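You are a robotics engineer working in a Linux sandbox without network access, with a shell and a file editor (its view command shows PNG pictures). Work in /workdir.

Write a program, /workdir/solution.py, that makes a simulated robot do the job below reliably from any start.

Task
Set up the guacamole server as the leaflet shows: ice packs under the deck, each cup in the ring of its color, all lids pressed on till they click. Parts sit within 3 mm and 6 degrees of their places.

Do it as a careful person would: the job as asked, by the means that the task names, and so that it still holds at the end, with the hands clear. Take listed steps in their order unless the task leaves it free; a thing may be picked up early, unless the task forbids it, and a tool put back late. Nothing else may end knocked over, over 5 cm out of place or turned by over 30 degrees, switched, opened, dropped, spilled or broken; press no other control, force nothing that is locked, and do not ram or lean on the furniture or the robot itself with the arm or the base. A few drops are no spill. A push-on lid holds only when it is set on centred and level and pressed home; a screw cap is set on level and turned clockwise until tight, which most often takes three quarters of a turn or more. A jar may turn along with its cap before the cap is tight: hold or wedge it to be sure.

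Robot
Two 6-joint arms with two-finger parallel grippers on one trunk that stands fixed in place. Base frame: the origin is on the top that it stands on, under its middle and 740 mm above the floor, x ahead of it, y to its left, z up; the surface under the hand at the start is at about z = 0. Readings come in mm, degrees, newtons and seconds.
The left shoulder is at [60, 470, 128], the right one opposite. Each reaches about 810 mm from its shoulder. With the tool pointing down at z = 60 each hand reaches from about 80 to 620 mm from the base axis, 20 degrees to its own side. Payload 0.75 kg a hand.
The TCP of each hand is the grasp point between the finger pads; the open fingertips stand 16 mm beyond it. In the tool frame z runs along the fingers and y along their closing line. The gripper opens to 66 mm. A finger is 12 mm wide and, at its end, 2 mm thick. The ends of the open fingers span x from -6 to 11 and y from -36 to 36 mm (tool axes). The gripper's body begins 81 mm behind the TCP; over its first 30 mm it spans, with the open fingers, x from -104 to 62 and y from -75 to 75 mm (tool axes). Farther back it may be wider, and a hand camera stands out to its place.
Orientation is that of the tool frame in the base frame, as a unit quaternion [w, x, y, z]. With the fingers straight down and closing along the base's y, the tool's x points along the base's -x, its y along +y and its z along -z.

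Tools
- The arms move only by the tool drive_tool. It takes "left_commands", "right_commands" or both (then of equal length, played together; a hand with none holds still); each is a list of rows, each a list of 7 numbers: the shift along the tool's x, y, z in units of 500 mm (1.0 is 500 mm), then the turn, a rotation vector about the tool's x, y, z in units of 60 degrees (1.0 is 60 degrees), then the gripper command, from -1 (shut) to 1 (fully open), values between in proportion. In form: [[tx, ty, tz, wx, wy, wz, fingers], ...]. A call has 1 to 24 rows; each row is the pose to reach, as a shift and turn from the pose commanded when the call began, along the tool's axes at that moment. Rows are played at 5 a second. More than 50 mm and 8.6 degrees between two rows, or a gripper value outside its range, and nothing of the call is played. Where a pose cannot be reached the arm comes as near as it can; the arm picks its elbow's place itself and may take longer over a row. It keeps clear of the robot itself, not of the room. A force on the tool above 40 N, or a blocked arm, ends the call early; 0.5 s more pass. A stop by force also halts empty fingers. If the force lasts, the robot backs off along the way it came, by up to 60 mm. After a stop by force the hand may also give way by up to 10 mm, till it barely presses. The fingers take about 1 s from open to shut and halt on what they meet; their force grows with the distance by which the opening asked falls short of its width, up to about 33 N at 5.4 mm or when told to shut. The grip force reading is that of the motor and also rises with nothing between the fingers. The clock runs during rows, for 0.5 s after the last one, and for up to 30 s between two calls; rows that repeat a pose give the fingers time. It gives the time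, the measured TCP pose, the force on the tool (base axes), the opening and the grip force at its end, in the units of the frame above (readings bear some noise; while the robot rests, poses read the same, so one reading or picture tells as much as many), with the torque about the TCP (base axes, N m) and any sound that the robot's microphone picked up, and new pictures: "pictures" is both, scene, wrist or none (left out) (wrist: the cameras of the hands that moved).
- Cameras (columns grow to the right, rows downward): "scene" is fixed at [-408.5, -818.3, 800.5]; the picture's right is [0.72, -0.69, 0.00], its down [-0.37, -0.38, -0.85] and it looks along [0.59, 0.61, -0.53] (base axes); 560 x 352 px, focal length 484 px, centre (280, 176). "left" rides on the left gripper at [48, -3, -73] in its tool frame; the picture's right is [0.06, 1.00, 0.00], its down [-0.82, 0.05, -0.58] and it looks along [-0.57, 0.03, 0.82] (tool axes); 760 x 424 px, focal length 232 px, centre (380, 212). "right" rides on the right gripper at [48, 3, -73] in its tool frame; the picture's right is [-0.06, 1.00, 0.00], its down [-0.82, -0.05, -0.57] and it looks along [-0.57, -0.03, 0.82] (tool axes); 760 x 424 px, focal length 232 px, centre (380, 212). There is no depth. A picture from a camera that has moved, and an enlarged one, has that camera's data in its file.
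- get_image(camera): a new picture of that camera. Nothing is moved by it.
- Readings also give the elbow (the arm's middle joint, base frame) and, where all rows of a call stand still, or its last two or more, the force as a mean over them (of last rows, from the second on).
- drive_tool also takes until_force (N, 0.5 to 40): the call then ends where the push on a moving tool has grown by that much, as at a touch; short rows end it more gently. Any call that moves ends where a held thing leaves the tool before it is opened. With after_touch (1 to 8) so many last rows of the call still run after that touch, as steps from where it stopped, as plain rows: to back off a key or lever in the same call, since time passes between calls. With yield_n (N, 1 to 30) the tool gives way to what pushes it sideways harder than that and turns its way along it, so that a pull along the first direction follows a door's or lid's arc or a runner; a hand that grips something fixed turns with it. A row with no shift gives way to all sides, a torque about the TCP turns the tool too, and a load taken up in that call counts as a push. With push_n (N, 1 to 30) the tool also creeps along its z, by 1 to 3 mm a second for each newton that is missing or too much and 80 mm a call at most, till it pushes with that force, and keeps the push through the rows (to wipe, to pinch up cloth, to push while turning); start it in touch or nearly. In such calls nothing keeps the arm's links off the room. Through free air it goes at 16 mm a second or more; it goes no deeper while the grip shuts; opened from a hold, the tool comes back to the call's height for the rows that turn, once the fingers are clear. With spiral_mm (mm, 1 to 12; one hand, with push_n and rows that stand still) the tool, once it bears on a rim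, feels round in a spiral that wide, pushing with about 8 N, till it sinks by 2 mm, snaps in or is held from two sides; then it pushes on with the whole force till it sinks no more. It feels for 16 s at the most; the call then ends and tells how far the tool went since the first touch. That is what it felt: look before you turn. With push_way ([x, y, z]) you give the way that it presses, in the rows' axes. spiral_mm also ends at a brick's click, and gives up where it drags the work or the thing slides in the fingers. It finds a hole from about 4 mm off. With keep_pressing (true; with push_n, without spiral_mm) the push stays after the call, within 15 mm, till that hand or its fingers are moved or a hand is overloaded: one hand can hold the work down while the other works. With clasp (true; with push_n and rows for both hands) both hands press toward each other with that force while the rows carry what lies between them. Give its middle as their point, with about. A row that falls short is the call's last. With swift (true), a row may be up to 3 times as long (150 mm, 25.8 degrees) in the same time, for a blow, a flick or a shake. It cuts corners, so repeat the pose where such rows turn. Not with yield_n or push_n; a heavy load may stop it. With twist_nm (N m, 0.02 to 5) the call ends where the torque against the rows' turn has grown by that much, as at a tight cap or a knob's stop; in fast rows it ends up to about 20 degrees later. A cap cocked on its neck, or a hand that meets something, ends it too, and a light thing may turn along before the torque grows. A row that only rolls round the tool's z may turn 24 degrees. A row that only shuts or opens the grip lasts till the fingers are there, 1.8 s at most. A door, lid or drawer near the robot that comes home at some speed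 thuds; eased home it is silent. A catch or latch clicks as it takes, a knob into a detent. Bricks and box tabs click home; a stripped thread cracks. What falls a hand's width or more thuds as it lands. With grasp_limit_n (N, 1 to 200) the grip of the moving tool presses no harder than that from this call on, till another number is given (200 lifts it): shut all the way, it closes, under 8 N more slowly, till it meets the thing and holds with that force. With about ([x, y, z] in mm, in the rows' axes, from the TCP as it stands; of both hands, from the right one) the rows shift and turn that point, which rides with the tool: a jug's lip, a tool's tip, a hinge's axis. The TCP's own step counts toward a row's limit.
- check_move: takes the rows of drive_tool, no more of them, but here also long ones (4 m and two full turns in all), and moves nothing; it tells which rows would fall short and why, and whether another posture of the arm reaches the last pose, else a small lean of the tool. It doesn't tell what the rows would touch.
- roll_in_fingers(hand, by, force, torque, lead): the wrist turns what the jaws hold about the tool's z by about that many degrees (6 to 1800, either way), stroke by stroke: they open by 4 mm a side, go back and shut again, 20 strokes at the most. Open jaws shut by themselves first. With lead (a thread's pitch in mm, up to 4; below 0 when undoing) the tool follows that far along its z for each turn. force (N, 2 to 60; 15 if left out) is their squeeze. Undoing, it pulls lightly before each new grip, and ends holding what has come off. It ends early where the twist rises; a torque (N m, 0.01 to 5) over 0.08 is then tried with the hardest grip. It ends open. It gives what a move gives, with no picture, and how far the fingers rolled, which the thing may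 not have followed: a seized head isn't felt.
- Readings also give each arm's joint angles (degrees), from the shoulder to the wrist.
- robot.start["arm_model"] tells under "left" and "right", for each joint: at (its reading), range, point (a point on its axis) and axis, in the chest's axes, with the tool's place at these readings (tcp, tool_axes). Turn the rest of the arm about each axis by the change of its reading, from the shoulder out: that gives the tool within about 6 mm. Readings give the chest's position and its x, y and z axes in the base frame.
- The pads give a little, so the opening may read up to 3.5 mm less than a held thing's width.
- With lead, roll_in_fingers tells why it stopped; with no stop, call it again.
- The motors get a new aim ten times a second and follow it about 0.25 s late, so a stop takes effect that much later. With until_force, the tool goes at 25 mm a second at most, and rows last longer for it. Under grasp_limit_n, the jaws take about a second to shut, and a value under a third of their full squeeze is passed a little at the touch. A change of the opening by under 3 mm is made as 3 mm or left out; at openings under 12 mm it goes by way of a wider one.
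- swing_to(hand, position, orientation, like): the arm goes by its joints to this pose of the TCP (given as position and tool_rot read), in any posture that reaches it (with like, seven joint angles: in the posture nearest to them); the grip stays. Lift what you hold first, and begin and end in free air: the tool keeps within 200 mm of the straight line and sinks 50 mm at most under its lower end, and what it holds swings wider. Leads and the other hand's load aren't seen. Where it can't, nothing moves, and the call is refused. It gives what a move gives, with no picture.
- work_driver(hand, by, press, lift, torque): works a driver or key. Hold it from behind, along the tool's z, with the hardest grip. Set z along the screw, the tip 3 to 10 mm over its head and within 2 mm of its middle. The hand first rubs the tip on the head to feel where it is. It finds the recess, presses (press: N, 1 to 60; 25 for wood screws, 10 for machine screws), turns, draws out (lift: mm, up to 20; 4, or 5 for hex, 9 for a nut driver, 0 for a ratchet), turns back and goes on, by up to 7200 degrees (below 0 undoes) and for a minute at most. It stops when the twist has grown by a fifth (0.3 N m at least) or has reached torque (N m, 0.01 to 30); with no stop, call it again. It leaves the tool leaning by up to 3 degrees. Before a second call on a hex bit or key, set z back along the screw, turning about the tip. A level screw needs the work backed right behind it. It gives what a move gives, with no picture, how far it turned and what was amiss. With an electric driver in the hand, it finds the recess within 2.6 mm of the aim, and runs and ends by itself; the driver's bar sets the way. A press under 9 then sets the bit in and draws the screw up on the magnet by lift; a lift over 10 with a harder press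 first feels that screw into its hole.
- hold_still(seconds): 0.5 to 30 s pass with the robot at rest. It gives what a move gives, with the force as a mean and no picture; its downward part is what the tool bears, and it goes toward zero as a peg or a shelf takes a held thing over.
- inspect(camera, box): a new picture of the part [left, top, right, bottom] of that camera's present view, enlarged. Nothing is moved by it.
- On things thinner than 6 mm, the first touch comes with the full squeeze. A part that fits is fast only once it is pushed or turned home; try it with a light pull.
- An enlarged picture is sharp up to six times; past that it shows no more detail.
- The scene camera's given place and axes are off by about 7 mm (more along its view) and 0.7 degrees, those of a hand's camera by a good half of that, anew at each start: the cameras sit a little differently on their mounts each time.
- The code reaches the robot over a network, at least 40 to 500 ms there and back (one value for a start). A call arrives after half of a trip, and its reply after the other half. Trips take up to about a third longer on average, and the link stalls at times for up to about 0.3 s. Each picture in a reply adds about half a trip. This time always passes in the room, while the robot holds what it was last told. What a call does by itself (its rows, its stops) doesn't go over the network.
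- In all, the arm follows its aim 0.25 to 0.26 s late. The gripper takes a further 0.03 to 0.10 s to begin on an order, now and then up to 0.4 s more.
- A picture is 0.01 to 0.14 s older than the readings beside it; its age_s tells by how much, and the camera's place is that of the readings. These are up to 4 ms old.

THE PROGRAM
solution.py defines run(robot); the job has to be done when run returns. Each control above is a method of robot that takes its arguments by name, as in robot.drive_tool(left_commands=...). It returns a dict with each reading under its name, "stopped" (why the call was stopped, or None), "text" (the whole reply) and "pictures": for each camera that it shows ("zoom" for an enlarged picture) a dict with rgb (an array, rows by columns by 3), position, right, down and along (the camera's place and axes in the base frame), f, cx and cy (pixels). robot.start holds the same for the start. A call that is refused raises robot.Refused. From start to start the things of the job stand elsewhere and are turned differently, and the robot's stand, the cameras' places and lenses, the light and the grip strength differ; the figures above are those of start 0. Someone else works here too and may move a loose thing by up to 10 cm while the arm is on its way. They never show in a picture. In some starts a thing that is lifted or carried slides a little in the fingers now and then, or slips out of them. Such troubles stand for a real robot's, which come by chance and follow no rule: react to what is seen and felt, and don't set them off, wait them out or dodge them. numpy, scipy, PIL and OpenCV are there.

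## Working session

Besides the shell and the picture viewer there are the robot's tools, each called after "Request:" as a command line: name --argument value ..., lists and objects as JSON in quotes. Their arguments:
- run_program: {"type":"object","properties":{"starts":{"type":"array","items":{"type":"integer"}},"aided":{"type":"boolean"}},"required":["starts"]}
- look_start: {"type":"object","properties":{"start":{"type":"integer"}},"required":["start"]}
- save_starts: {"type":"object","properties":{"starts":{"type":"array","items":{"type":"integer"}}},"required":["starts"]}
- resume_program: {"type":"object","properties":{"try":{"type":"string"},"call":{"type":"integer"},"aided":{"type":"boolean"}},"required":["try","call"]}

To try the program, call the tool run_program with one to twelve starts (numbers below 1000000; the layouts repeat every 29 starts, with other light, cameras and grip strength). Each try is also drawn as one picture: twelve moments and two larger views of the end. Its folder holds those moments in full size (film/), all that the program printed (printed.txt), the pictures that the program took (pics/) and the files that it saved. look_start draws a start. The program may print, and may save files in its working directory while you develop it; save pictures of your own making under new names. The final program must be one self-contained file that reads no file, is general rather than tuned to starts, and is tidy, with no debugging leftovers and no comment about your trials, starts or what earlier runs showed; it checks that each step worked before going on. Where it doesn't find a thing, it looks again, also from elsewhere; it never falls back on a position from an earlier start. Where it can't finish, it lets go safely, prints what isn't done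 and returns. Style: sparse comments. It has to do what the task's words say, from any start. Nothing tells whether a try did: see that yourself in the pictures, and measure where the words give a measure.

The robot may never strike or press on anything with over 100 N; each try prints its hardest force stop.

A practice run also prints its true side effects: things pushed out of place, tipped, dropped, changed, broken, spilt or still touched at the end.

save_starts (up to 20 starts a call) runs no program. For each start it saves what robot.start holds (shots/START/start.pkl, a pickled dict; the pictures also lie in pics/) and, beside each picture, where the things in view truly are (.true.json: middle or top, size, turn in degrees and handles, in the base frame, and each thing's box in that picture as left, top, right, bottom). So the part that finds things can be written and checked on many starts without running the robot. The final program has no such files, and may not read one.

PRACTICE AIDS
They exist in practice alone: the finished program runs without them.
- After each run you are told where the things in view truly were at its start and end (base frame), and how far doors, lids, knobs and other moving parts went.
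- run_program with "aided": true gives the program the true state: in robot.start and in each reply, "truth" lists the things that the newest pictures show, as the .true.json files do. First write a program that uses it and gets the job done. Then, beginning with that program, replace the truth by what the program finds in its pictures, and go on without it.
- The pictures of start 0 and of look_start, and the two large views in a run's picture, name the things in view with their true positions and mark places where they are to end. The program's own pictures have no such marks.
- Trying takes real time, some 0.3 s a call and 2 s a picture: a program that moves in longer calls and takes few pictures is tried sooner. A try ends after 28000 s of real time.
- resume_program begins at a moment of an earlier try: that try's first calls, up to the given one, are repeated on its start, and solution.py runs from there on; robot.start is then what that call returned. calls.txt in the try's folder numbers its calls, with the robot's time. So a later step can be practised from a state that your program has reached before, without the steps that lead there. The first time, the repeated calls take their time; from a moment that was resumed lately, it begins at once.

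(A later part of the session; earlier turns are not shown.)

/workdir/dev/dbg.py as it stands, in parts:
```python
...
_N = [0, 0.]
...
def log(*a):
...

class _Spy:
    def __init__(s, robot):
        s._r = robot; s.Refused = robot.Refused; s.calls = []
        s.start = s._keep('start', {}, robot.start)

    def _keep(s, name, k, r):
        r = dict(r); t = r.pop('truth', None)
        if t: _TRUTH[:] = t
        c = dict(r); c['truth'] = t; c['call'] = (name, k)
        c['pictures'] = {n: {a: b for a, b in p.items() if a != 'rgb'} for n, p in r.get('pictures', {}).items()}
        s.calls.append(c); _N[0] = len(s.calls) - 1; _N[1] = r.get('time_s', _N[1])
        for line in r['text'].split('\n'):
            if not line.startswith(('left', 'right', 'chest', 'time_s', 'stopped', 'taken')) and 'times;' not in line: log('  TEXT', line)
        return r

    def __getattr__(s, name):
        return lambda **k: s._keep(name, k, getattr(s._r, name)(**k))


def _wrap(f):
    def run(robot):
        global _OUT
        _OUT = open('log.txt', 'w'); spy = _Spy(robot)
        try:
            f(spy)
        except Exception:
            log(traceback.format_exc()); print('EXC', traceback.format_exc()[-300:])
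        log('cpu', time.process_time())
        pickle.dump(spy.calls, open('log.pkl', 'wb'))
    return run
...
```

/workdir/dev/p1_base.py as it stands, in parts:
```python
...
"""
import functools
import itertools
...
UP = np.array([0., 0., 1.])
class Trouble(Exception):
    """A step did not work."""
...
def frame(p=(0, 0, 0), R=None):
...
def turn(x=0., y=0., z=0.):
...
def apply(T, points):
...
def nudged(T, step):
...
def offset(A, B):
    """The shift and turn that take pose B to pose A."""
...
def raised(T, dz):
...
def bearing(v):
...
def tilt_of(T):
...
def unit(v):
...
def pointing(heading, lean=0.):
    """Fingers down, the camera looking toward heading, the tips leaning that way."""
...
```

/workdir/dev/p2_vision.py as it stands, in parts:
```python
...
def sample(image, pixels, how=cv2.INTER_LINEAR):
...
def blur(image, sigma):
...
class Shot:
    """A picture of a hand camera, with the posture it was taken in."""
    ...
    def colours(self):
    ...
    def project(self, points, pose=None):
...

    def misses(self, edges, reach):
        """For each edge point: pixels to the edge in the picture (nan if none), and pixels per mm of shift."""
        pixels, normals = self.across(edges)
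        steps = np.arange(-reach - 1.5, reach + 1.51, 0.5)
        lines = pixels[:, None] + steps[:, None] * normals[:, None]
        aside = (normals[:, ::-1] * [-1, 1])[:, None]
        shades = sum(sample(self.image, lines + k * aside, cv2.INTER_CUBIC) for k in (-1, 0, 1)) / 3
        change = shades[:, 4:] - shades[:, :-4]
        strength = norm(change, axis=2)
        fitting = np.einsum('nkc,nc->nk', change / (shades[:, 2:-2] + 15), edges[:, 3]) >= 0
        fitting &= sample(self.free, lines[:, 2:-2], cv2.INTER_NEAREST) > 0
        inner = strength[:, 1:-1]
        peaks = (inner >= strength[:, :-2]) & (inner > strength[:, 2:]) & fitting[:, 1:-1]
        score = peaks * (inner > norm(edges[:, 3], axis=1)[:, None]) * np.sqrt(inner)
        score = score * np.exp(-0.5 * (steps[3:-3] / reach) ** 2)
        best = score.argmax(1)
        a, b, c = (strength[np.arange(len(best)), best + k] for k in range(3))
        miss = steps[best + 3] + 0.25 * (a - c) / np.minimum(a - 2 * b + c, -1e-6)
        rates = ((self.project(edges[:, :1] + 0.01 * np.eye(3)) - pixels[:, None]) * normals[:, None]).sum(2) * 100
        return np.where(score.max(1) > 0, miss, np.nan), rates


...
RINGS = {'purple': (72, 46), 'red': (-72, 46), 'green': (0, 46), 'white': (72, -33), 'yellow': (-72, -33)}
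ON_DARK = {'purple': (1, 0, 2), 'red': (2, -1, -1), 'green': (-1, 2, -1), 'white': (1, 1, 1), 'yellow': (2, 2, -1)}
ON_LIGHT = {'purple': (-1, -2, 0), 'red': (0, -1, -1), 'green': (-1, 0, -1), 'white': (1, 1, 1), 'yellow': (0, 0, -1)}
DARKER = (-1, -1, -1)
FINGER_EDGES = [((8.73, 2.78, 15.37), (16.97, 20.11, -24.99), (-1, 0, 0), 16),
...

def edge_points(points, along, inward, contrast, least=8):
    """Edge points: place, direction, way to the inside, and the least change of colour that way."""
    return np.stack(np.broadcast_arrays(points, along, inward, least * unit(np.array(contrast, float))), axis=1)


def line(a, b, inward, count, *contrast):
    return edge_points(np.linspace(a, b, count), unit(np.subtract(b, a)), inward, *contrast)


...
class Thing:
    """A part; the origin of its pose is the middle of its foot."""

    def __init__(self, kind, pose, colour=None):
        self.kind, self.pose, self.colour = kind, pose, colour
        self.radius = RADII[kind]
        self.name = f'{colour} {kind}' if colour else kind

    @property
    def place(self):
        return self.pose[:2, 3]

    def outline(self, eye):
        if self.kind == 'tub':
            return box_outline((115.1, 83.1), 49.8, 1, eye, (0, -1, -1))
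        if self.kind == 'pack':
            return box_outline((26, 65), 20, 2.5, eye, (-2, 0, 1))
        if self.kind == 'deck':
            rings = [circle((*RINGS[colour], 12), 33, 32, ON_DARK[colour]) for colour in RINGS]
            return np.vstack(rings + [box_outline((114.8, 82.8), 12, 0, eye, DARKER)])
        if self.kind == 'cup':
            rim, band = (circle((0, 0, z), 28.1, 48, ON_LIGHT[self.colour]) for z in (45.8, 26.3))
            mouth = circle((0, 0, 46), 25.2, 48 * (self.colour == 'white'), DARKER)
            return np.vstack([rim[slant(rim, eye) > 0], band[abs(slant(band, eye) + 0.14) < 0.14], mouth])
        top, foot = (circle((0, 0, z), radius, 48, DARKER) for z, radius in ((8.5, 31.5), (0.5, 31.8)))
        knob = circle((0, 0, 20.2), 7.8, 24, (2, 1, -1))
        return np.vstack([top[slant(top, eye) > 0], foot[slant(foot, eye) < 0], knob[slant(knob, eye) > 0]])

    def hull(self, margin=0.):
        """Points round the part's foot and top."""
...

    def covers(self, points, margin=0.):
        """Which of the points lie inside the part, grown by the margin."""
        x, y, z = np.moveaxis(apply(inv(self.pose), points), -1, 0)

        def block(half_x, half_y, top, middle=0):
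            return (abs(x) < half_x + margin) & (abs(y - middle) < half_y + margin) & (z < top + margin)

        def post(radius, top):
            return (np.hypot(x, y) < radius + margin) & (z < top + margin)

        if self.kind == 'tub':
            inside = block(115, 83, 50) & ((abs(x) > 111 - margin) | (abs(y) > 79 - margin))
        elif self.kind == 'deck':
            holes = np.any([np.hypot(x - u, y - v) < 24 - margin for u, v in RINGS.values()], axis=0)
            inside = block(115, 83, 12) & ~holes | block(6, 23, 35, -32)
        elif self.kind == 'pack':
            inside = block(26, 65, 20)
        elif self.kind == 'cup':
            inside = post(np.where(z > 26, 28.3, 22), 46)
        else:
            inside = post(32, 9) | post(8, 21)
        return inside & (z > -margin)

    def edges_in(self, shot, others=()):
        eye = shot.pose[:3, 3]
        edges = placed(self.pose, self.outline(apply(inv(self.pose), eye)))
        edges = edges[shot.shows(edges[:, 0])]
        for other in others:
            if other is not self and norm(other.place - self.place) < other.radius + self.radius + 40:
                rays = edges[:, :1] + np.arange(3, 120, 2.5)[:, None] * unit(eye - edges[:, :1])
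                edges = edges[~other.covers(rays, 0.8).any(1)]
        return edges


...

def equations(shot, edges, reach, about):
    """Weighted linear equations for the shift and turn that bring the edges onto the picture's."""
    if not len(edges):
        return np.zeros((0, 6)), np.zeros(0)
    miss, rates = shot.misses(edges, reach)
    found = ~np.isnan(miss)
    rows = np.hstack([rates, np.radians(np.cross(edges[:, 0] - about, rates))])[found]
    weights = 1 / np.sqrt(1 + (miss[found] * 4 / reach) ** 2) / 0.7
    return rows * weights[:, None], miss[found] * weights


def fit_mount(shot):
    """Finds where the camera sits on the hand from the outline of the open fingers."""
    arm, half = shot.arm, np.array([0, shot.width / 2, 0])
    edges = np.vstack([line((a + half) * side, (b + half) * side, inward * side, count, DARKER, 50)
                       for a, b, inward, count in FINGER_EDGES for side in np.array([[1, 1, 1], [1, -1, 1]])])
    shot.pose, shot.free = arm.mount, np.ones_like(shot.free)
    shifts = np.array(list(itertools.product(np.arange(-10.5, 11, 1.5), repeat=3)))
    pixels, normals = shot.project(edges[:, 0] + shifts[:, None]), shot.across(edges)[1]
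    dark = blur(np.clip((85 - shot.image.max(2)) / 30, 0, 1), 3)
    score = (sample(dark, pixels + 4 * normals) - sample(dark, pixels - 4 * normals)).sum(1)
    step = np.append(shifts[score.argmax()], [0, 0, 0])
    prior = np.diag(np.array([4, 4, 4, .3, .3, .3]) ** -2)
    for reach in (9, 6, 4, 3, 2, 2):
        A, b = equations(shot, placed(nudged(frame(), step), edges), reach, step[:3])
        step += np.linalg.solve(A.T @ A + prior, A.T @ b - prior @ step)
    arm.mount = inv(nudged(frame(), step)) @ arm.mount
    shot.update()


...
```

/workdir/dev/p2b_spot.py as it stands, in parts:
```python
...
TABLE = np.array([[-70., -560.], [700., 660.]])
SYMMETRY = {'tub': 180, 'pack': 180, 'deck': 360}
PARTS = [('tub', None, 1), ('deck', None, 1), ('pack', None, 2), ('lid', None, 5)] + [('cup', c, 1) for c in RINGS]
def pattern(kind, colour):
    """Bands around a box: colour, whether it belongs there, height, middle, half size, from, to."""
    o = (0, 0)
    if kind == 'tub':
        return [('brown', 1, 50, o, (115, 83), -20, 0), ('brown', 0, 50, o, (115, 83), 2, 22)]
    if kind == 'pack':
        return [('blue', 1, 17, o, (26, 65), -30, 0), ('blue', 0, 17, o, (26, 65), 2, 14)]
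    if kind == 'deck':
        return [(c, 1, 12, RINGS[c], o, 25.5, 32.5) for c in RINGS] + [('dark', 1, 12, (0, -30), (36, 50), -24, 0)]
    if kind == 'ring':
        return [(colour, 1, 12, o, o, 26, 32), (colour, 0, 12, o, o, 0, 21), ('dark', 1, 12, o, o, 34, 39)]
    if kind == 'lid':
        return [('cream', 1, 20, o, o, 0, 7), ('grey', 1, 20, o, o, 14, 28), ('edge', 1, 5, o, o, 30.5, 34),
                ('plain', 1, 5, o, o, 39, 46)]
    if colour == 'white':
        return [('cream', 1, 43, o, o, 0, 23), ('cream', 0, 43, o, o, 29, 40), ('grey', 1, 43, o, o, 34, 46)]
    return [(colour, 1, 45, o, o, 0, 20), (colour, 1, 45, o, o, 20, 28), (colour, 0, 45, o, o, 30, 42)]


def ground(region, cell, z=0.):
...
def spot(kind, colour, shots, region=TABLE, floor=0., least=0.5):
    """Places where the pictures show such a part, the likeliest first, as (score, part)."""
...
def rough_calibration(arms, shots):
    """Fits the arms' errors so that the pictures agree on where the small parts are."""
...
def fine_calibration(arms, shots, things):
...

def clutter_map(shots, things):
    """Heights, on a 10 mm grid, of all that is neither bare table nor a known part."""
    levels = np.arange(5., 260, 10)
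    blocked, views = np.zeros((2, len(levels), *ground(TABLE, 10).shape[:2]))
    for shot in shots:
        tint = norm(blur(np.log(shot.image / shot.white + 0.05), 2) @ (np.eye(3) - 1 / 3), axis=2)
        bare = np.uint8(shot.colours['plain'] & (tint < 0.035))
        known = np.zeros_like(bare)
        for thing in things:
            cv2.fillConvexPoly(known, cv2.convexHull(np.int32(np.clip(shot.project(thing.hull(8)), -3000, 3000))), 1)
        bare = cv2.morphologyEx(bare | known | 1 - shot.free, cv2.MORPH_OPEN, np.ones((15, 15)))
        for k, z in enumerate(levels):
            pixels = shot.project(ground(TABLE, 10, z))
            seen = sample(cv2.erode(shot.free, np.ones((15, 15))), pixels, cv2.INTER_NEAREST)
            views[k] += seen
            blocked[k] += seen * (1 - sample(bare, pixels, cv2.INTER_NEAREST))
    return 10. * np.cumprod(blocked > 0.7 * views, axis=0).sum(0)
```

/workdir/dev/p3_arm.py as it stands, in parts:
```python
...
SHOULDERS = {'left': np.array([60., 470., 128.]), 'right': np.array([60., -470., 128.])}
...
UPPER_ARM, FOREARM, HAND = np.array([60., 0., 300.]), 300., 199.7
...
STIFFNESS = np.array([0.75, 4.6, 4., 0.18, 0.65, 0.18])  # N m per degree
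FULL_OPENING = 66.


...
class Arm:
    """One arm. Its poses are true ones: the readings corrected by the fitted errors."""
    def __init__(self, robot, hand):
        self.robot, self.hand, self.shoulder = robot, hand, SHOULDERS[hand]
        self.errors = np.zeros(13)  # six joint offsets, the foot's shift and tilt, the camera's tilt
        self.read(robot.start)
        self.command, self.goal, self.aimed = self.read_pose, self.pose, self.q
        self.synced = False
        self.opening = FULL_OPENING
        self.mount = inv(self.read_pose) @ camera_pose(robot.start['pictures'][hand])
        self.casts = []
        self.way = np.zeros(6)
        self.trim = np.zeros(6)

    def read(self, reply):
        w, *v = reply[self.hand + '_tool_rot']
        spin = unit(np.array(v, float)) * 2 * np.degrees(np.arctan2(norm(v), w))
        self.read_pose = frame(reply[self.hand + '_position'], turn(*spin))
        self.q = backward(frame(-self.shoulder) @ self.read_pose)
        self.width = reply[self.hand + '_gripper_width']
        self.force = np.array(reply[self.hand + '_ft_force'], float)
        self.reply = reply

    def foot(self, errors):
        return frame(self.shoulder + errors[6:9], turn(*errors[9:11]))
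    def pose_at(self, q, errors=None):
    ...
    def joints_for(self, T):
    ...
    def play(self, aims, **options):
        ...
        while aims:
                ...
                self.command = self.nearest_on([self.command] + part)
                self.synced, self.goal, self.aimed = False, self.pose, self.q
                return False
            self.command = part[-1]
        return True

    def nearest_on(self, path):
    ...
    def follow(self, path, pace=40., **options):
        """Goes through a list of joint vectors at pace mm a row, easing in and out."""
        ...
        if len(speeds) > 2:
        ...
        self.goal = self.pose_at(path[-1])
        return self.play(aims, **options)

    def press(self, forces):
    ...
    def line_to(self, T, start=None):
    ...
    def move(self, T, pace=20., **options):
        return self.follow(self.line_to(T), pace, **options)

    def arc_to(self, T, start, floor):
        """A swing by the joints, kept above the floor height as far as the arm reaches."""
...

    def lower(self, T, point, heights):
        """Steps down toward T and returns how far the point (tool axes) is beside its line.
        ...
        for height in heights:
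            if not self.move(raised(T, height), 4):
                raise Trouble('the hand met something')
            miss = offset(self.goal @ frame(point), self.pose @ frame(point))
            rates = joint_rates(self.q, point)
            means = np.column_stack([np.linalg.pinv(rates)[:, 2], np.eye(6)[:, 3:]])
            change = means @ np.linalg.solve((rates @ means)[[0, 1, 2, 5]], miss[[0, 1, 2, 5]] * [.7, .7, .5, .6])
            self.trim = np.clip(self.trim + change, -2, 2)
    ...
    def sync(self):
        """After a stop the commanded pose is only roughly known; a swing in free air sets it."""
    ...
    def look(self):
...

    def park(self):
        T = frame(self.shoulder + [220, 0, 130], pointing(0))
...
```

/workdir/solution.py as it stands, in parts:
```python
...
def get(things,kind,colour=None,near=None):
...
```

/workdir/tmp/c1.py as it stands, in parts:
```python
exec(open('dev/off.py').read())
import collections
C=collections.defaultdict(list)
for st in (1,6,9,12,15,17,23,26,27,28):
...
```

View /workdir/tmp/a.png

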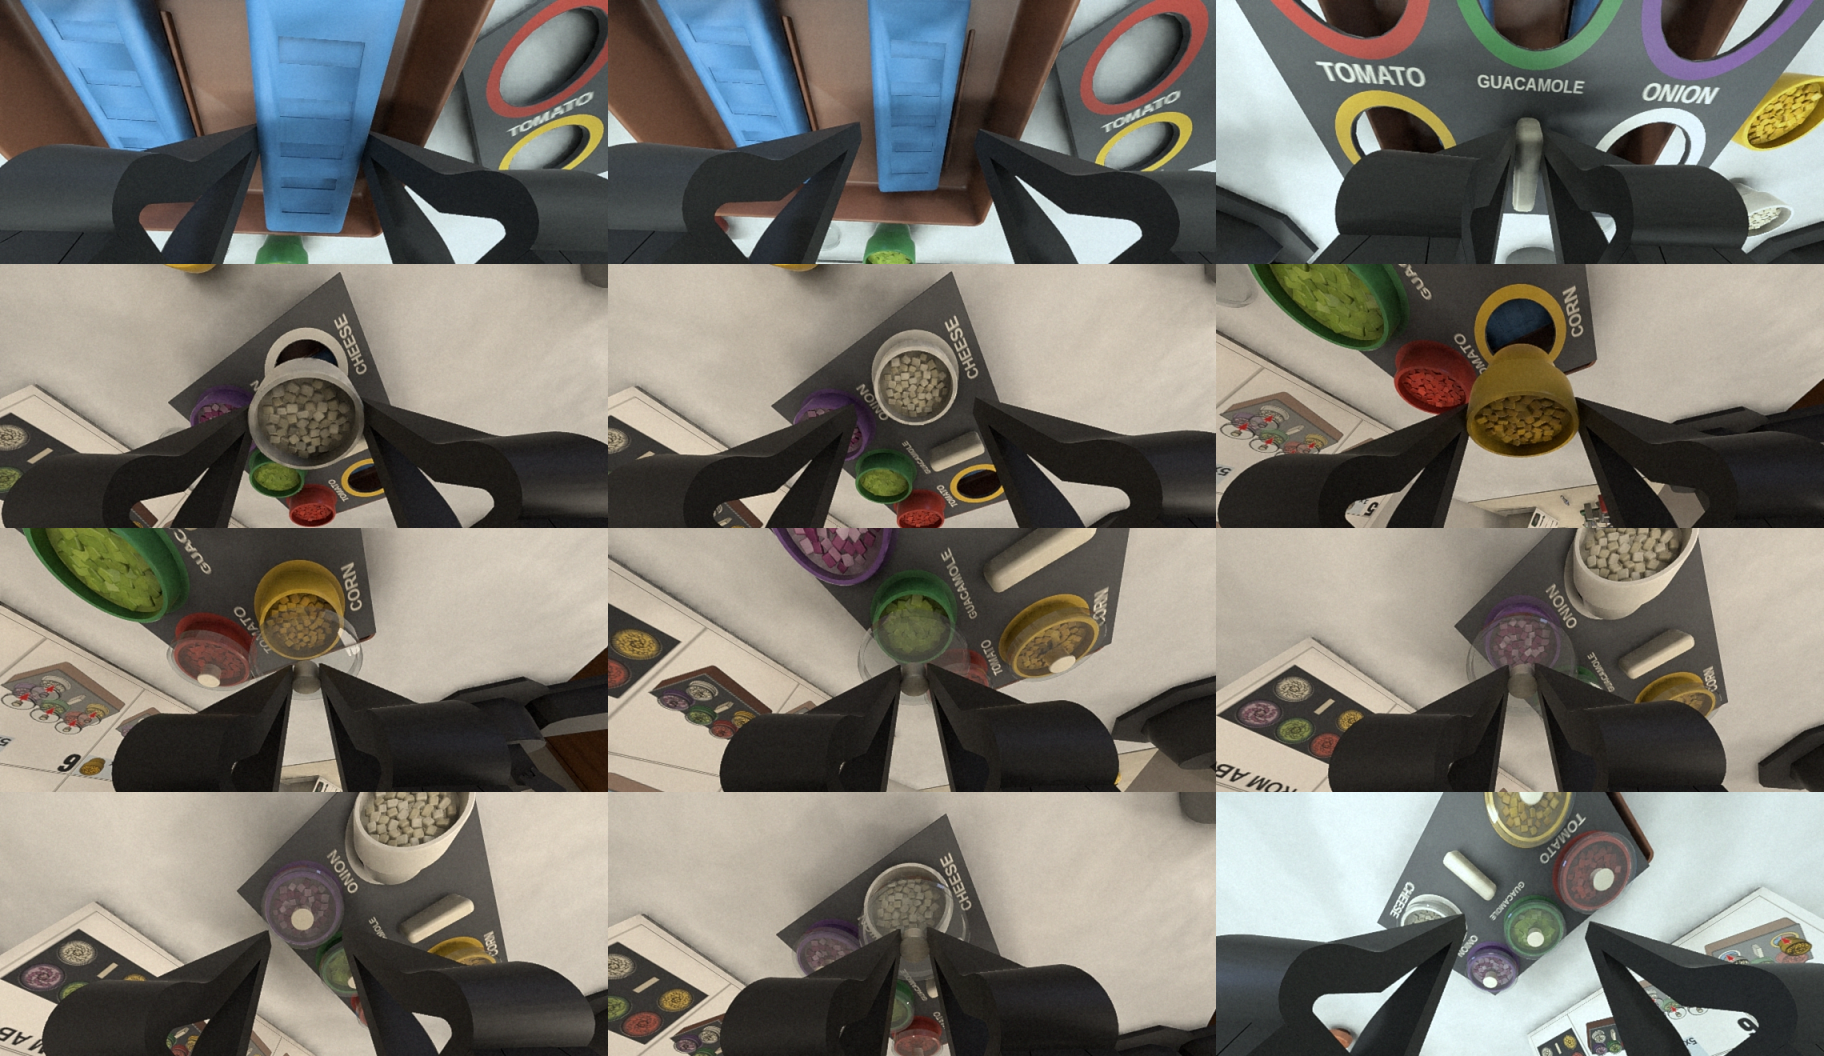

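```bash
cd /workdir && python - <<'E'
s=open('dev/p2_vision.py').read()
s=s.replace("def misses(self, edges, reach):","def misses(self, edges, reach, least=8):").replace("(inner > norm(edges[:, 3], axis=1)[:, None])","(inner > least)")
s=s.replace('''def edge_points(points, along, inward, contrast, least=8):
    """Edge points: place, direction, way to the inside, and the least change of colour that way."""
    return np.stack(np.broadcast_arrays(points, along, inward, least * unit(np.array(contrast, float))), axis=1)''','''def edge_points(points, along, inward, contrast):
    """For each point of an edge: place, direction, way to the inside, and how the colour changes that way."""
    return np.stack(np.broadcast_arrays(points, along, inward, contrast), axis=1)''').replace("*contrast","contrast")
a=s.index("ON_DARK =");b=s.index("DARKER =")
s=s[:a]+"TINTS = {'purple': (0, -1, 1), 'red': (2, -1, -1), 'green': (-1, 2, -1), 'white': (0, 0, 0), 'yellow': (1, 1, -2)}\n"+s[b:]
s=s.replace("ON_DARK[colour]","np.add(TINTS[colour], 0.3)").replace("ON_LIGHT","TINTS").replace("DARKER, 50)","DARKER)")
s=s.replace("def equations(shot, edges, reach, about):","def equations(shot, edges, reach, about, least=8):").replace("shot.misses(edges, reach)\n    found","shot.misses(edges, reach, least)\n    found").replace("reach, step[:3])","reach, step[:3], 50)")
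a=s.index("    def covers(");b=s.index("    def edges_in(")
s=s[:a]+'''    def gap(self, points):
        """About how far the points are outside the part."""
        x, y, z = np.moveaxis(apply(inv(self.pose), points), -1, 0)
        out = np.hypot(x, y)

        def block(half_x, half_y, top, middle=0):
            return np.max([abs(x) - half_x, abs(y - middle) - half_y, z - top], axis=0)

        if self.kind == 'tub':
            gap = np.maximum(block(115, 83, 50), -block(111, 79, 500))
        elif self.kind == 'deck':
            holes = np.max([25 - np.hypot(x - u, y - v) for u, v in RINGS.values()], axis=0)
            gap = np.minimum(np.max([block(115, 83, 12), holes, 8 - z], axis=0), block(6, 23, 35, -32))
        elif self.kind == 'pack':
            gap = block(26, 65, 20)
        elif self.kind == 'cup':
            gap = np.maximum(out - np.where(z > 26, 28.3, 22), z - 46)
        else:
            gap = np.minimum(np.maximum(out - 32, z - 9), np.maximum(out - 8, z - 21))
        return np.maximum(gap, -z)

'''+s[b:]
s=s.replace("edges = edges[~other.covers(rays, 0.8).any(1)]","edges = edges[(other.gap(rays) > 0.8).all(1)]")
s=s.replace('''        self.kind, self.pose, self.colour = kind, pose, colour
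''','''        self.kind, self.colour = kind, colour
        self.base, self.on_base = None, pose
''').replace('''    @property
    def place(self):''','''    @property
    def pose(self):
        return self.base.pose @ self.on_base if self.base else self.on_base

    @pose.setter
    def pose(self, T):
        self.on_base = inv(self.base.pose) @ T if self.base else T

    def ride_on(self, base):
        """From now on the part moves with that part or arm; with None it stands free."""
        self.base, self.pose = base, self.pose

    @property
    def place(self):''')
s=s.replace('''def fit_mount(shot):''','''def support(thing, shots, others=()):
    """The share of the part's outline that the pictures bear out."""
    outlines = [(shot, thing.edges_in(shot, others)) for shot in shots]
    hits = [hit for shot, edges in outlines if len(edges) for hit in abs(shot.misses(edges, 2)[0]) < 1]
    return sum(hits) / max(len(hits), 14)


def fit(thing, shots, spread, others=(), pivot=None, reaches=(9, 7, 5, 4, 3, 2, 2)):
    """Moves the part onto its edges in the pictures; spread tells how freely, in the pivot's axes."""
    pivot = thing.pose if pivot is None else pivot
    on_pivot, axes, step = inv(pivot) @ thing.pose, np.kron(np.eye(2), pivot[:3, :3]), np.zeros(6)
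    prior = axes @ np.diag(np.array(spread, float) ** -2) @ axes.T
    for reach in reaches:
        parts = [equations(shot, thing.edges_in(shot, others), reach, pivot[:3, 3] + step[:3]) for shot in shots]
        A, b = np.vstack([rows for rows, _ in parts]), np.concatenate([miss for _, miss in parts])
        step += np.linalg.solve(A.T @ A + prior, A.T @ b - prior @ step)
        thing.pose = nudged(pivot, step) @ on_pivot
    return support(thing, shots, others)


def fit_mount(shot):''')
open('dev/p2_vision.py','w').write(s)

s=open('dev/p2b_spot.py').read()
s=s.replace("return [(colour, 1, 45, o, o, 0, 20), (colour, 1, 45, o, o, 20, 28), (colour, 0, 45, o, o, 30, 42)]","return [(colour, 1, 45, o, o, 0, 20), (colour, 1, 45, o, o, 20, 28), (colour, 0, 45, o, o, 30, 42)]")
a=s.index("def clutter_map")
s=s[:a]+'''class Clutter:
    """The room taken by all that is neither bare table nor a part of the job."""

    def __init__(self, shots, things):
        points = ground(TABLE, 10, 8)
        blocked, views = np.zeros((2, *points.shape[:2]))
        for shot in shots:
            tint = norm(blur(np.log(shot.image / shot.white + 0.05), 2.5) @ (np.eye(3) - 1 / 3), axis=2)
            bare, usable = np.uint8(shot.colours['plain'] & (tint < 0.03)), cv2.erode(shot.free, np.ones((7, 7)))
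            for thing in things:
                corners = np.clip(shot.project(thing.hull(9)), -3000, 3000)
                cv2.fillConvexPoly(usable, cv2.convexHull(np.int32(corners)), 0)
            bare = cv2.morphologyEx(bare | 1 - usable, cv2.MORPH_OPEN, np.ones((13, 13)))
            pixels = shot.project(points)
            seen = sample(usable, pixels, cv2.INTER_NEAREST) * unit(shot.pose[:3, 3] - points)[..., 2]
            views += seen
            blocked += seen * (1 - sample(bare, pixels, cv2.INTER_NEAREST))
        taken = ndimage.binary_opening(blocked > 0.62 * views, np.ones((2, 2)))
        wide = ndimage.binary_opening(ndimage.binary_closing(taken, np.ones((4, 1))), np.ones((16, 1)))
        leaflets = np.maximum.accumulate(wide & (points[..., 0] > 470), axis=1)
        heights = np.maximum(92 * (taken & ~leaflets), np.minimum(20 * np.cumsum(leaflets, axis=1), 270))
        heights[norm(points[..., :2], axis=2) < 48] = 400
        for shoulder in SHOULDERS.values():
            out = norm(points[..., :2] - shoulder[:2], axis=2)
            heights[out < 125] = np.where(out < 65, 200, 25 * taken)[out < 125]
        solid = np.arange(0, 400, 10)[:, None, None] < heights
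        self.heights = heights  #D
        self.gaps = 10 * np.where(solid, 0.5 - ndimage.distance_transform_edt(solid),
                                  ndimage.distance_transform_edt(~solid) - 0.5)

    def gap(self, points):
        cells = (points - np.append(TABLE[0], 0)) / 10
        return ndimage.map_coordinates(self.gaps, cells.T[::-1], order=1, mode='nearest')


'''
open('dev/p2b_spot.py','w').write(s)

s=open('dev/p3_arm.py').read()
a=s.index("    def arc_to(");b=s.index("    def lower(")
s=s[:a]+'''    def within_reach(self, T):
        """The pose, drawn in toward the shoulder as far as needed."""
        wrist = T[:3, 3] - HAND * T[:3, 2] - self.foot(self.errors)[:3, 3]
        excess = norm(wrist[:2]) - np.sqrt(LONGEST ** 2 - wrist[2] ** 2)
        return frame(-max(excess, 0) * unit(wrist * [1, 1, 0])) @ T

    def route(self, T, height, bulge=0.):
        """Poses across from here to above T, no lower than height, bowed away from the shoulder by bulge."""
        A, B = self.goal, T
        poses = []
        for t, q in zip(np.linspace(0, 1, 15), np.linspace(self.joints_for(A), self.joints_for(B), 15)):
            p = (1 - t) * A[:3, 3] + t * B[:3, 3]
            p += bulge * np.sin(np.pi * t) * unit((p - self.shoulder) * [1, 1, 0])
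            poses.append(self.within_reach(frame((*p[:2], max(p[2], height)), self.pose_at(q)[:3, :3])))
        return poses

    def travel(self, poses, pace=40.):
        self.trim = np.zeros(6)
        return self.follow([q for A, B in zip([self.goal] + poses, poses) for q in self.line_to(B, A)], pace)

'''+s[b:]
s=s.replace("FULL_OPENING = 66.\n","LONGEST = 600.\nFULL_OPENING = 66.\n")
a=s.index("    def park(")
s=s[:a].rstrip()+"\n\n\n"
s=s.replace("""                self.synced, self.goal, self.aimed = False, self.pose, self.q
                return False
            self.command = part[-1]
        return True
""","""                self.synced, self.goal, self.aimed = False, self.pose, self.q
                raise Trouble(f'the {self.hand} hand was stopped: {self.reply["stopped"]}')
            self.command = part[-1]
""").replace("""            if not self.move(raised(T, height), 4):
                raise Trouble('the hand met something')
""","""            self.move(raised(T, height), 4)
""").replace("return self.follow(","self.follow(").replace("return self.play(","self.play(").replace("[.7, .7, .5, .6]","[.5, .5, .3, .5]")
s=s.replace("""        self.reply = reply
""","""        self.reply = reply
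        self.clicks += any('heard' in line and ('snap' in line or 'click' in line) for line in reply['text'].splitlines())
""").replace("        self.read(robot.start)\n","        self.clicks = 0\n        self.read(robot.start)\n")
open('dev/p3_arm.py','w').write(s)
E
cat > dev/p4_task.py <<'E'
# ---------------------------------------------------------------- the job

# x, y, z, heading and lean of the hand
SURVEY = {'left': [(440, 170, 200, 0, 0), (400, 200, 220, -110, -15), (280, 100, 200, -70, -15),
                   (200, 180, 220, -10, -25), (230, 300, 170, -120, -25), (310, 420, 240, 10, -25),
                   (400, 380, 230, 50, -20), (530, 450, 200, -10, 0)],
          'right': [(460, -130, 200, 0, 0), (420, -150, 220, 110, -10), (280, -50, 200, 70, -5),
                    (130, -200, 220, 10, -20), (220, -200, 170, 120, -25), (310, -250, 240, -10, -25),
                    (420, -290, 230, 60, -20), (520, -300, 200, 0, 5)]}

Grip = collections.namedtuple('Grip', 'y tips top opening width sink')
GRIPS = {'pack': Grip(y=0, tips=8, top=20, opening=66, width=51.3, sink=5),
         'deck': Grip(y=-19, tips=15, top=35, opening=40, width=11.6, sink=8),
         'cup': Grip(y=0, tips=31, top=46, opening=66, width=55.6, sink=26),
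         'lid': Grip(y=0, tips=10.3, top=21, opening=40, width=14.3, sink=7)}
LEANS = (0, 10, -10, 20, -20, 30, -30)
BODY = np.array([(x, side * y, z) for side in (-1, 1) for x, y, z in [
    (-104, 26, -92), (-113, 26, -113), (-70, 26, -105), (-40, 26, -83), (28, 75, -72), (-28, 75, -72), (28, 40, -72),
    (-28, 40, -72), (52, 10, -70), (62, 10, -80), (-35, 25, -160), (0, 30, -200)]])
FINGER = np.array([(8, 2.5, 16), (-4, 2.5, 16), (12, 9, 1), (-7, 9, 1), (15, 16, -15), (-13, 16, -15), (25, 28, -48),
                   (-25, 28, -48)])
STANDING = (10, 10, .4, .2, .2, 5)
IN_HAND = (3, .7, 3, 1, 5, 1)


def grasp_on(kind, heading, lean):
    """The tool's pose in the part's own axes."""
    R, grip = pointing(heading, lean), GRIPS[kind]
    pad, lowest = R @ [1.5, 0, 10], min((R @ [x, 0, 16])[2] for x in (-5, 8))
    return frame((-pad[0], grip.y - pad[1], grip.tips - lowest), R)


def turns_of(kind):
    return [flat(0, 0, 0, yaw) for yaw in range(0, 360, SYMMETRY.get(kind, 15))]


def hand_points(opening):
    finger = FINGER + [0, opening / 2, 0]
    return np.vstack([BODY, finger, finger * [1, -1, 1]])


class Job:
    def __init__(self, robot):
        self.robot = robot
        self.arms = [Arm(robot, hand) for hand in SHOULDERS]
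        self.things, self.clutter = [], None

    def parts(self, kind, colour=None):
        return [thing for thing in self.things if (thing.kind, thing.colour) == (kind, colour)]

    def load_of(self, arm):
        return next((thing for thing in self.things if thing.base is arm), None)

    # ---- moving about

    def crowding(self, points, without=None, room=14):
        """A cost that grows as the points come closer to anything than room."""
        gaps = [thing.gap(points).min() for thing in self.things if thing is not without
                and norm(points[:, :2] - thing.place, axis=1).min() < thing.radius + room]
        if self.clutter:
            gaps.append(self.clutter.gap(points).min() - 6)
        return sum(max(room - gap, 0) ** 2 for gap in gaps) / 16

    def go(self, arm, T):
        """Takes the clearest way to T, with the other arm out of the way."""
        for other in self.arms:
            if other is not arm and not other.parked:
                self.park(other)
        self.cross(arm, T)

    def cross(self, arm, T):
        load, points = self.load_of(arm), hand_points(arm.width)
        if load:
            points = np.vstack([points, apply(inv(arm.pose), load.hull())])
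        near = norm(offset(T, arm.goal)[[0, 1, 5]]) < 25
        routes = []
        for height, bulge in itertools.product(range(0 if near else 105, 231, 25), (0, 35, -35, 70, -70)):
            poses = arm.route(T, height, bulge)
            swept = np.vstack([apply(P, points) for P in poses])
            strain = max(0, -min(arm.leeway(P) for P in poses[::2]))
            routes.append((self.crowding(swept, load, 24) + 10 * strain + height / 40 + abs(bulge) / 40, poses))
        cost, poses = min(routes, key=lambda route: route[0])
        log('  route', arm.hand, cost, T[:3, 3], poses[7][:3, 3])  #D
        arm.parked = False
        arm.travel(poses + [T], 30 if load else 40)

    def park(self, arm):
        self.cross(arm, frame(arm.shoulder + [220, 0, 130], pointing(0)))
        arm.parked = True

    def view(self, arm, point, height=120, twist=0):
        """A picture from above the point."""
        arm.opening = FULL_OPENING
        heading = bearing(point - arm.shoulder) + twist
        poses = [arm.within_reach(frame(point + height * UP - [back, 0, 0], pointing(heading))) for back in (0, 30, 60)]
        self.go(arm, min(poses, key=lambda T: self.crowding(apply(T, BODY))))
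        return arm.look()

    # ---- finding the parts

    def survey(self):
        shots = [Shot(arm, self.robot.start['pictures'][arm.hand]) for arm in self.arms]
        for arm, shot in zip(self.arms, shots):
            fit_mount(shot)
            arm.sync()
        for arm in self.arms:
            for *point, heading, lean in SURVEY[arm.hand]:
                self.go(arm, frame(point, pointing(heading, lean)))
                shots.append(arm.look())
        rough_calibration(self.arms, shots)
        self.collect(shots)
        fine_calibration(self.arms, shots, self.things)
        for tub, arm in itertools.product(self.parts('tub'), self.arms[::-1]):
            shots += [self.view(arm, tub.pose[:3, 3], height, twist) for height, twist in ((130, -25), (170, 25))]
        fine_calibration(self.arms, shots, self.things)
        self.clutter = Clutter(shots, self.things)
        note('survey', job=self, shots=shots)  #D

    def collect(self, shots):
        self.things = [thing for kind, colour, count in PARTS for _, thing in spot(kind, colour, shots, least=0.6)[:count]]

    def locate(self, thing, shots):
        """Looks for a standing part where it was, then round about; tells whether it was found."""
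        before = thing.pose
        share = fit(thing, shots, STANDING, self.things)
        note('locate', thing=thing, share=share, before=before, shots=shots, job=self)  #D
        if share > 0.6:
            return True
        region = before[:2, 3] + [[-140], [140]]
        for _, found in spot(thing.kind, thing.colour, shots, region, before[2, 3])[:5]:
            if all(other is thing or norm(other.place - found.place) > 35 for other in self.parts(thing.kind, thing.colour)):
                thing.pose = min((found.pose @ Z for Z in turns_of(thing.kind)), key=lambda T: norm(offset(T, before)))
                share = fit(thing, shots, STANDING, self.things)
                note('locate2', thing=thing, share=share, before=before, shots=shots, job=self)  #D
                if share > 0.5:
                    return True
        thing.pose = before
        return False

    def search(self, thing):
        free = [arm for arm in self.arms if not self.load_of(arm)]
        arm = min(free, key=lambda arm: norm(arm.shoulder[:2] - thing.place))
        shots = []
        for shift, twist in (((0, 0, 0), 0), ((-50, 70, 0), 40), ((-50, -70, 0), -40)):
            shots.append(self.view(arm, thing.pose[:3, 3] + shift, 200, twist))
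            if self.locate(thing, shots):
                return
        raise Trouble(f'the {thing.name} is not to be seen')

    def feel_in_hand(self, arm, thing, shot):
        """Finds how the part lies in the fingers."""
        pivot, before = arm.pose @ frame(10 * UP), thing.pose
        others, results = [], []
        for slide, roll in itertools.product((0, 5), (0, -10, 10, -20, 20)):
            thing.pose = pivot @ frame(slide * UP, turn(y=roll)) @ inv(pivot) @ before
            results.append((fit(thing, [shot], IN_HAND, others, pivot) - 0.1 * bool(results), thing.pose))
            if results[0][0] > 0.7:
                break
        share, thing.pose = max(results, key=lambda result: result[0])
        note('in hand', thing=thing, share=share, before=before, shots=[shot], job=self)  #D
        if share < 0.4:
            thing.pose = before

    # ---- planning

    def effort(self, arm, thing, T):
        """How awkward it is to hold the part with the tool at T; infinite when out of reach."""
        grip = GRIPS[thing.kind]
        leeway = min(arm.leeway(T), arm.leeway(raised(T, grip.sink + 20)))
        if leeway < 1:
            return np.inf
        q = arm.joints_for(T)
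        return (self.crowding(apply(T, hand_points(grip.opening)), thing) + max(14 - leeway, 0) / 2
                + abs(q[5]) / 60 + abs(q[3]) / 15)

    def holds(self, thing, poses):
        """For each arm and way to hold the part: the least effort, the part's pose and the grasp."""
        best = {}
        for pose, arm, lean in itertools.product(poses, self.arms, LEANS):
            if norm(pose[:2, 3] - arm.shoulder[:2]) < 610 + 3.5 * abs(lean):
                for heading in (90, -90) if thing.kind in SYMMETRY else range(0, 360, 15):
                    grasp = grasp_on(thing.kind, heading, lean)
                    cost = self.effort(arm, thing, pose @ grasp) + (lean / 18) ** 2
                    key = arm, lean, heading if thing.kind == 'deck' else 0
                    if cost < best.get(key, [np.inf])[0]:
                        best[key] = cost, pose, grasp
        return best

    def free_spots(self, thing, region):
        ghost, spots = Thing(thing.kind, frame()), []
        for point, yaw in itertools.product(ground(region, 30).reshape(-1, 3), range(0, SYMMETRY.get(thing.kind, 1), 30)):
            ghost.pose = flat(*point, yaw)
            points = np.vstack([ghost.hull(), ghost.hull(-20)]) * [1, 1, 0] + 9 * UP
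            inside = any(abs(apply(inv(t.pose), point)[:2] / [115, 83]).max() < 1 for t in self.things
                         if t.kind in ('tub', 'deck') and t is not thing)
            if not inside and self.crowding(points, thing, 16) == 0:
                spots.append(ghost.pose)
        return spots

    def plan(self, thing, targets):
        """The arm, the grasp, and a spot on the table if the other arm has to take over there."""
        def link(picks, puts):
            return min([(picks[key][0] + puts[key][0], key[0], picks[key][2]) for key in picks if key in puts],
                       key=lambda way: way[0], default=(np.inf, None, None))

        picks, puts = self.holds(thing, [thing.pose]), self.holds(thing, targets)
        ways = [(*link(picks, puts), None)]
        if ways[0][0] > 14 + sum(min([cost for cost, *_ in end.values()], default=0) for end in (picks, puts)):
            spots = self.free_spots(thing, [[90, -210], [520, 211]])
            for pose in sorted(spots, key=lambda T: max(norm(T[:3, 3] - arm.shoulder) for arm in self.arms))[:40]:
                middle = self.holds(thing, [pose])
                cost, arm, grasp = link(picks, middle)
                ways.append((cost + link(middle, puts)[0] + 12, arm, grasp, pose))
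        cost, *way = min(ways, key=lambda way: way[0])
        log('plan', thing.name, thing.place, 'direct', ways[0][0], 'best', cost, way[0] and way[0].hand, way[0] and 180 - tilt_of(way[1]), way[2] is not None and way[2][:2, 3])  #D
        if cost == np.inf:
            raise Trouble(f'the {thing.name} or its place is out of reach')
        return way

    # ---- handling

    def pick(self, thing, targets):
        """Picks the part up; returns the arm and the spot for a handover, if any."""
        grip = GRIPS[thing.kind]
        clear = grip.top - grip.tips
        for _ in range(5):
            arm, grasp, handover = self.plan(thing, targets)
            before, arm.opening = thing.pose, grip.opening
            self.go(arm, arm.within_reach(raised(before @ grasp, clear + 42)))
            if not self.locate(thing, [arm.look()]):
                self.search(thing)
            elif norm(offset(thing.pose, before)) < 10:
                break
        else:
            raise Trouble(f'the {thing.name} does not stay in view')
        arm.lower(thing.pose @ grasp, 10 * UP, (clear + 18, clear + 6, 4, 0))
        arm.grip(0, 6)
        log('gripped', thing.name, arm.width, offset(arm.pose, thing.pose @ grasp))  #D
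        if abs(arm.width - grip.width) > 3.5:
            raise Trouble(f'the fingers missed the {thing.name}')
        thing.ride_on(arm)
        shift = (thing.on_base @ grasp)[:3, 3] * [1, 0, 1]
        thing.on_base = frame(shift) @ inv(grasp)
        arm.move(raised(arm.goal, grip.sink + 12), 10)
        arm.move(arm.within_reach(raised(arm.goal, 20)))
        self.feel_in_hand(arm, thing, arm.look())
        return arm, handover

    def check_hold(self, arm, thing):
        if arm.width < GRIPS[thing.kind].width - 5:
            raise Trouble(f'the {thing.name} slipped out')

    def best_pose(self, arm, thing, poses):
        return min((T @ Z for T in poses for Z in turns_of(thing.kind)),
                   key=lambda T: min(self.effort(arm, thing, T @ inv(thing.on_base)),
                                     1e4 - arm.leeway(T @ inv(thing.on_base))))

    def release(self, arm, thing):
        arm.press([0])
        thing.ride_on(None)
        arm.grip(min(GRIPS[thing.kind].opening, arm.width + 14), 4)
        arm.move(arm.within_reach(raised(arm.goal, 24)), 10)

    def set_down(self, arm, thing, pose):
        T = self.best_pose(arm, thing, [pose]) @ inv(thing.on_base)
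        self.go(arm, arm.within_reach(raised(T, 25)))
        arm.lower(T, thing.on_base[:3, 3], (8, 0))
        arm.press([3, 3])
        self.release(arm, thing)

    def seat(self, arm, thing, base, seats):
        """Lowers the held part into its seat on the base, again and again until it goes all the way."""
        grip = GRIPS[thing.kind]
        seat = inv(base.pose) @ self.best_pose(arm, thing, [base.pose @ S for S in seats])
        for k in range(8):
            self.go(arm, arm.within_reach(raised(base.pose @ seat @ inv(thing.on_base), grip.sink + 32)))
            shot = arm.look()
            self.check_hold(arm, thing)
            if thing.kind != 'lid':
                self.feel_in_hand(arm, thing, shot)
            stand = base.base if thing.kind == 'lid' else base
            before = stand.pose
            share = fit(stand, [shot], (1.5, 1.5, .3, .1, .1, .5), self.things, reaches=(6, 4, 3, 2, 2))
            note('base', thing=stand, share=share, before=before, shots=[shot], job=self)  #D
            if share < 0.4:
                stand.pose = before
            aside = frame(turn(z=137 * k) @ [1.3 * (k > 1), 0, 0])
            T, point = aside @ base.pose @ seat @ inv(thing.on_base), thing.on_base[:3, 3]
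            arm.lower(T, point, grip.sink + np.array([18, 11, 5]))
            if self.press_home(arm, thing, T):
                self.release(arm, thing)
                thing.pose = base.pose @ seat
                return
            arm.move(raised(T, grip.sink + 12), 10)
        raise Trouble(f'the {thing.name} does not go into its place')

    def press_home(self, arm, thing, T):
        clicks = arm.clicks
        if thing.kind == 'cup':
            arm.move(raised(T, 16), 4)
            if offset(arm.pose, T)[2] > 22:
                return False
        arm.move(T, 4)
        arm.press([3, 5, 5])
        note('down', thing=thing, arm=arm, T=T)  #D
        if thing.kind != 'lid':
            return offset(arm.pose, T)[2] < 2.2
        for force in (12, 18, 24, 29):
            if arm.clicks == clicks and offset(arm.pose, T)[2] < (4 if force > 12 else 9):
                arm.press([force - 3, force, force])
                note(f'press {force}', thing=thing, arm=arm, T=T)  #D
        arm.press([8, 3])
        return arm.clicks > clicks

    def sits(self, arm, thing, base, seats):
        """Checks by sight that the part is in its seat."""
        shot, before = self.view(arm, apply(thing.pose, GRIPS[thing.kind].top * UP), 110), thing.pose
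        if thing.kind != 'deck':
            self.locate(base.base if thing.kind == 'lid' else base, [shot])
        share = fit(thing, [shot], (3, 3, 3, 3, 3, 2) if thing.kind in SYMMETRY else (2, 2, 1, 2, 2, 1), self.things, reaches=(6, 4, 3, 2, 2))
        note('sits', thing=thing, share=share, before=before, shots=[shot], job=self)  #D
        miss = min((offset(thing.pose, base.pose @ S @ Z) for S in seats for Z in turns_of(thing.kind)), key=norm)
        log('SITS', thing.name, share, miss)  #D
        if thing.kind == 'lid':
            thing.pose = base.pose @ seats[0]
            return True
        return share > 0.4 and norm(miss[:3]) < 2.8 and norm(miss[3:5]) < 3

    def back_off(self):
        """Lets go of whatever is held, on a free spot if it is in the air, and lifts the hands."""
        for arm in self.arms:
            thing = self.load_of(arm)
            if thing and arm.width > GRIPS[thing.kind].width - 5:
                arm.move(arm.within_reach(raised(arm.goal, 20)), 10)
                arm.sync()
                spots = self.free_spots(thing, np.clip(thing.place + [[-330], [330]], [90, -400], [480, 480]))
                spots = sorted(spots, key=lambda T: norm(T[:2, 3] - thing.place) + norm(T[:3, 3] - arm.shoulder) / 2)
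                self.set_down(arm, thing, self.best_pose(arm, thing, spots[:30]))
            elif not arm.parked:
                if thing:
                    thing.ride_on(None)
                    thing.pose = flat(*thing.place, 0, bearing(thing.pose[:3, 0]))
                arm.grip(min(arm.width + 20, FULL_OPENING))
                arm.move(arm.within_reach(raised(arm.goal, 40)), 10)
                arm.sync()

    def install(self, kind, colour, base, seats):
        """Brings a loose part of that kind into one of the seats on the base."""
        thing = None
        for _ in range(5):
            try:
                thing = thing or min((part for part in self.parts(kind, colour) if not part.base),
                                     key=lambda part: norm(part.place - (base.pose @ seats[0])[:2, 3]))
                arm, handover = self.pick(thing, [base.pose @ S for S in seats])
                if handover is not None:
                    self.set_down(arm, thing, handover)
                    continue
                self.seat(arm, thing, base, seats)
                if self.sits(arm, thing, base, seats):
                    thing.ride_on(base)
                    return thing
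            except Trouble as trouble:
                log('TROUBLE', trouble)  #D
                self.back_off()
        raise Trouble(f'the {thing.name} could not be put in its place')

    def assemble(self):
        tub = self.parts('tub')[0]
        for bay in sorted((flat(x, 0, 6) for x in (-55, 55)), key=lambda S: (tub.pose @ S)[1, 3]):
            self.install('pack', None, tub, [bay])
        ways_round = [flat(0, 0, 42, yaw) for yaw in (0, 180)]
        deck = self.install('deck', None, tub, [S for S in ways_round if (tub.pose @ S)[0, 1] > -0.4])
        cups = [self.install('cup', colour, deck, [flat(*RINGS[colour], -14)]) for colour in RINGS]
        for cup in sorted(cups, key=lambda cup: -cup.place[1]):
            self.install('lid', None, cup, [flat(0, 0, 39)])


def run(robot):
    job = Job(robot)
    try:
        job.survey()
        job.assemble()
        print('The server is set up.')
    except Trouble as trouble:
        print('Not done:', trouble)
    for arm in job.arms:
        if not arm.parked:
            job.park(arm)
E
python - <<'E'
s=open('/workdir/dev/dbg.py').read()
s=s.replace('''class _Spy:''','''_G = [np.eye(4)]
_NAMES = {'ice tub': 'tub', 'ice pack': 'pack', 'cup deck': 'deck', 'cup lid': 'lid'}
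_MID = dict(tub=25, pack=10, deck=17.5, lid=10.5, cup=23)


def _true(thing, tr=None):
    p = apply(_G[0] @ thing.pose, _MID[thing.kind] * UP)
    c = [t for t in tr or _TRUTH if _NAMES.get(t['name'], t['name']) == thing.name]
    if not c: return p, None
    return p, min(c, key=lambda t: norm(t['centre'] - p))


def note(tag, job=None, shots=None, thing=None, share=None, before=None, arm=None, T=None):
    if tag == 'survey':
        tr = [t for c in job.robot.calls for t in c['truth'] or []]
        pr = [(p, t['centre']) for p, t in (_true(x, tr) for x in job.things) if t]
        if pr:
            A, B = np.array(pr)[:, 0, :2], np.array(pr)[:, 1, :2]; a, b = A - A.mean(0), B - B.mean(0)
            R = turn(z=np.degrees(np.arctan2((a[:, 0] * b[:, 1] - a[:, 1] * b[:, 0]).sum(), (a * b).sum())))
            _G[0] = frame((*(B.mean(0) - R[:2, :2] @ A.mean(0)), 0), R); log('survey err', norm(a @ R[:2, :2].T - b, axis=1).round(1))
        log('survey', [(t.name, t.place.round().tolist(), round(support(t, shots, job.things), 2)) for t in job.things])
        for a in job.arms: log(a.errors)
        pickle.dump(([(a.errors, a.mount) for a in job.arms], [(t.kind, t.pose, t.colour) for t in job.things], job.clutter.heights, _G[0]), open('cal.pkl', 'wb'))
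    elif share is not None:
        p, t = _true(thing); d = offset(thing.pose, before)
        if tag == 'in hand': d = d @ np.kron(np.eye(2), thing.base.pose[:3, :3])
        log(' ', tag, thing.name, round(share, 2), d.round(1), *(('err', (p - t['centre']).round(1), 'tilt', t['tilt'], round(tilt_of(thing.pose), 1)) if t else ()))
        _FITS.append(dict(i=_N[0], tag=tag, share=share, k=job.things.index(thing) if thing in job.things else -1, before=before, things=[(t.kind, t.pose, t.colour) for t in job.things]))
    else:
        log(' ', tag, thing.name, offset(arm.pose, T).round(1), 'F', arm.force)


_FITS = []


class _Spy:''').replace("        pickle.dump(spy.calls","        pickle.dump(_FITS, open('fits.pkl', 'wb'))\n        pickle.dump(spy.calls")
open('/workdir/dev/dbg.py','w').write(s)
s=open('/workdir/dev/p1_base.py').read().replace("import functools","import collections\nimport functools");open('/workdir/dev/p1_base.py','w').write(s)
s=open('/workdir/dev/p3_arm.py').read().replace("        self.synced = False\n","        self.synced = self.parked = False\n");open('/workdir/dev/p3_arm.py','w').write(s)
E
cat > build.sh <<'E'
#!/bin/bash
cd /workdir
if [ "$1" = final ]; then cat dev/p1_base.py dev/p3_arm.py dev/p2_vision.py dev/p2b_spot.py dev/p4_task.py | grep -v '#D$' > solution.py
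else cat dev/p1_base.py dev/p3_arm.py dev/p2_vision.py dev/p2b_spot.py dev/p4_task.py dev/dbg.py > solution.py; fi
python -c "import ast;ast.parse(open('solution.py').read())" && wc -l solution.py
E
chmod +x build.sh; ./build.sh
```

```text
1240 solution.py
```

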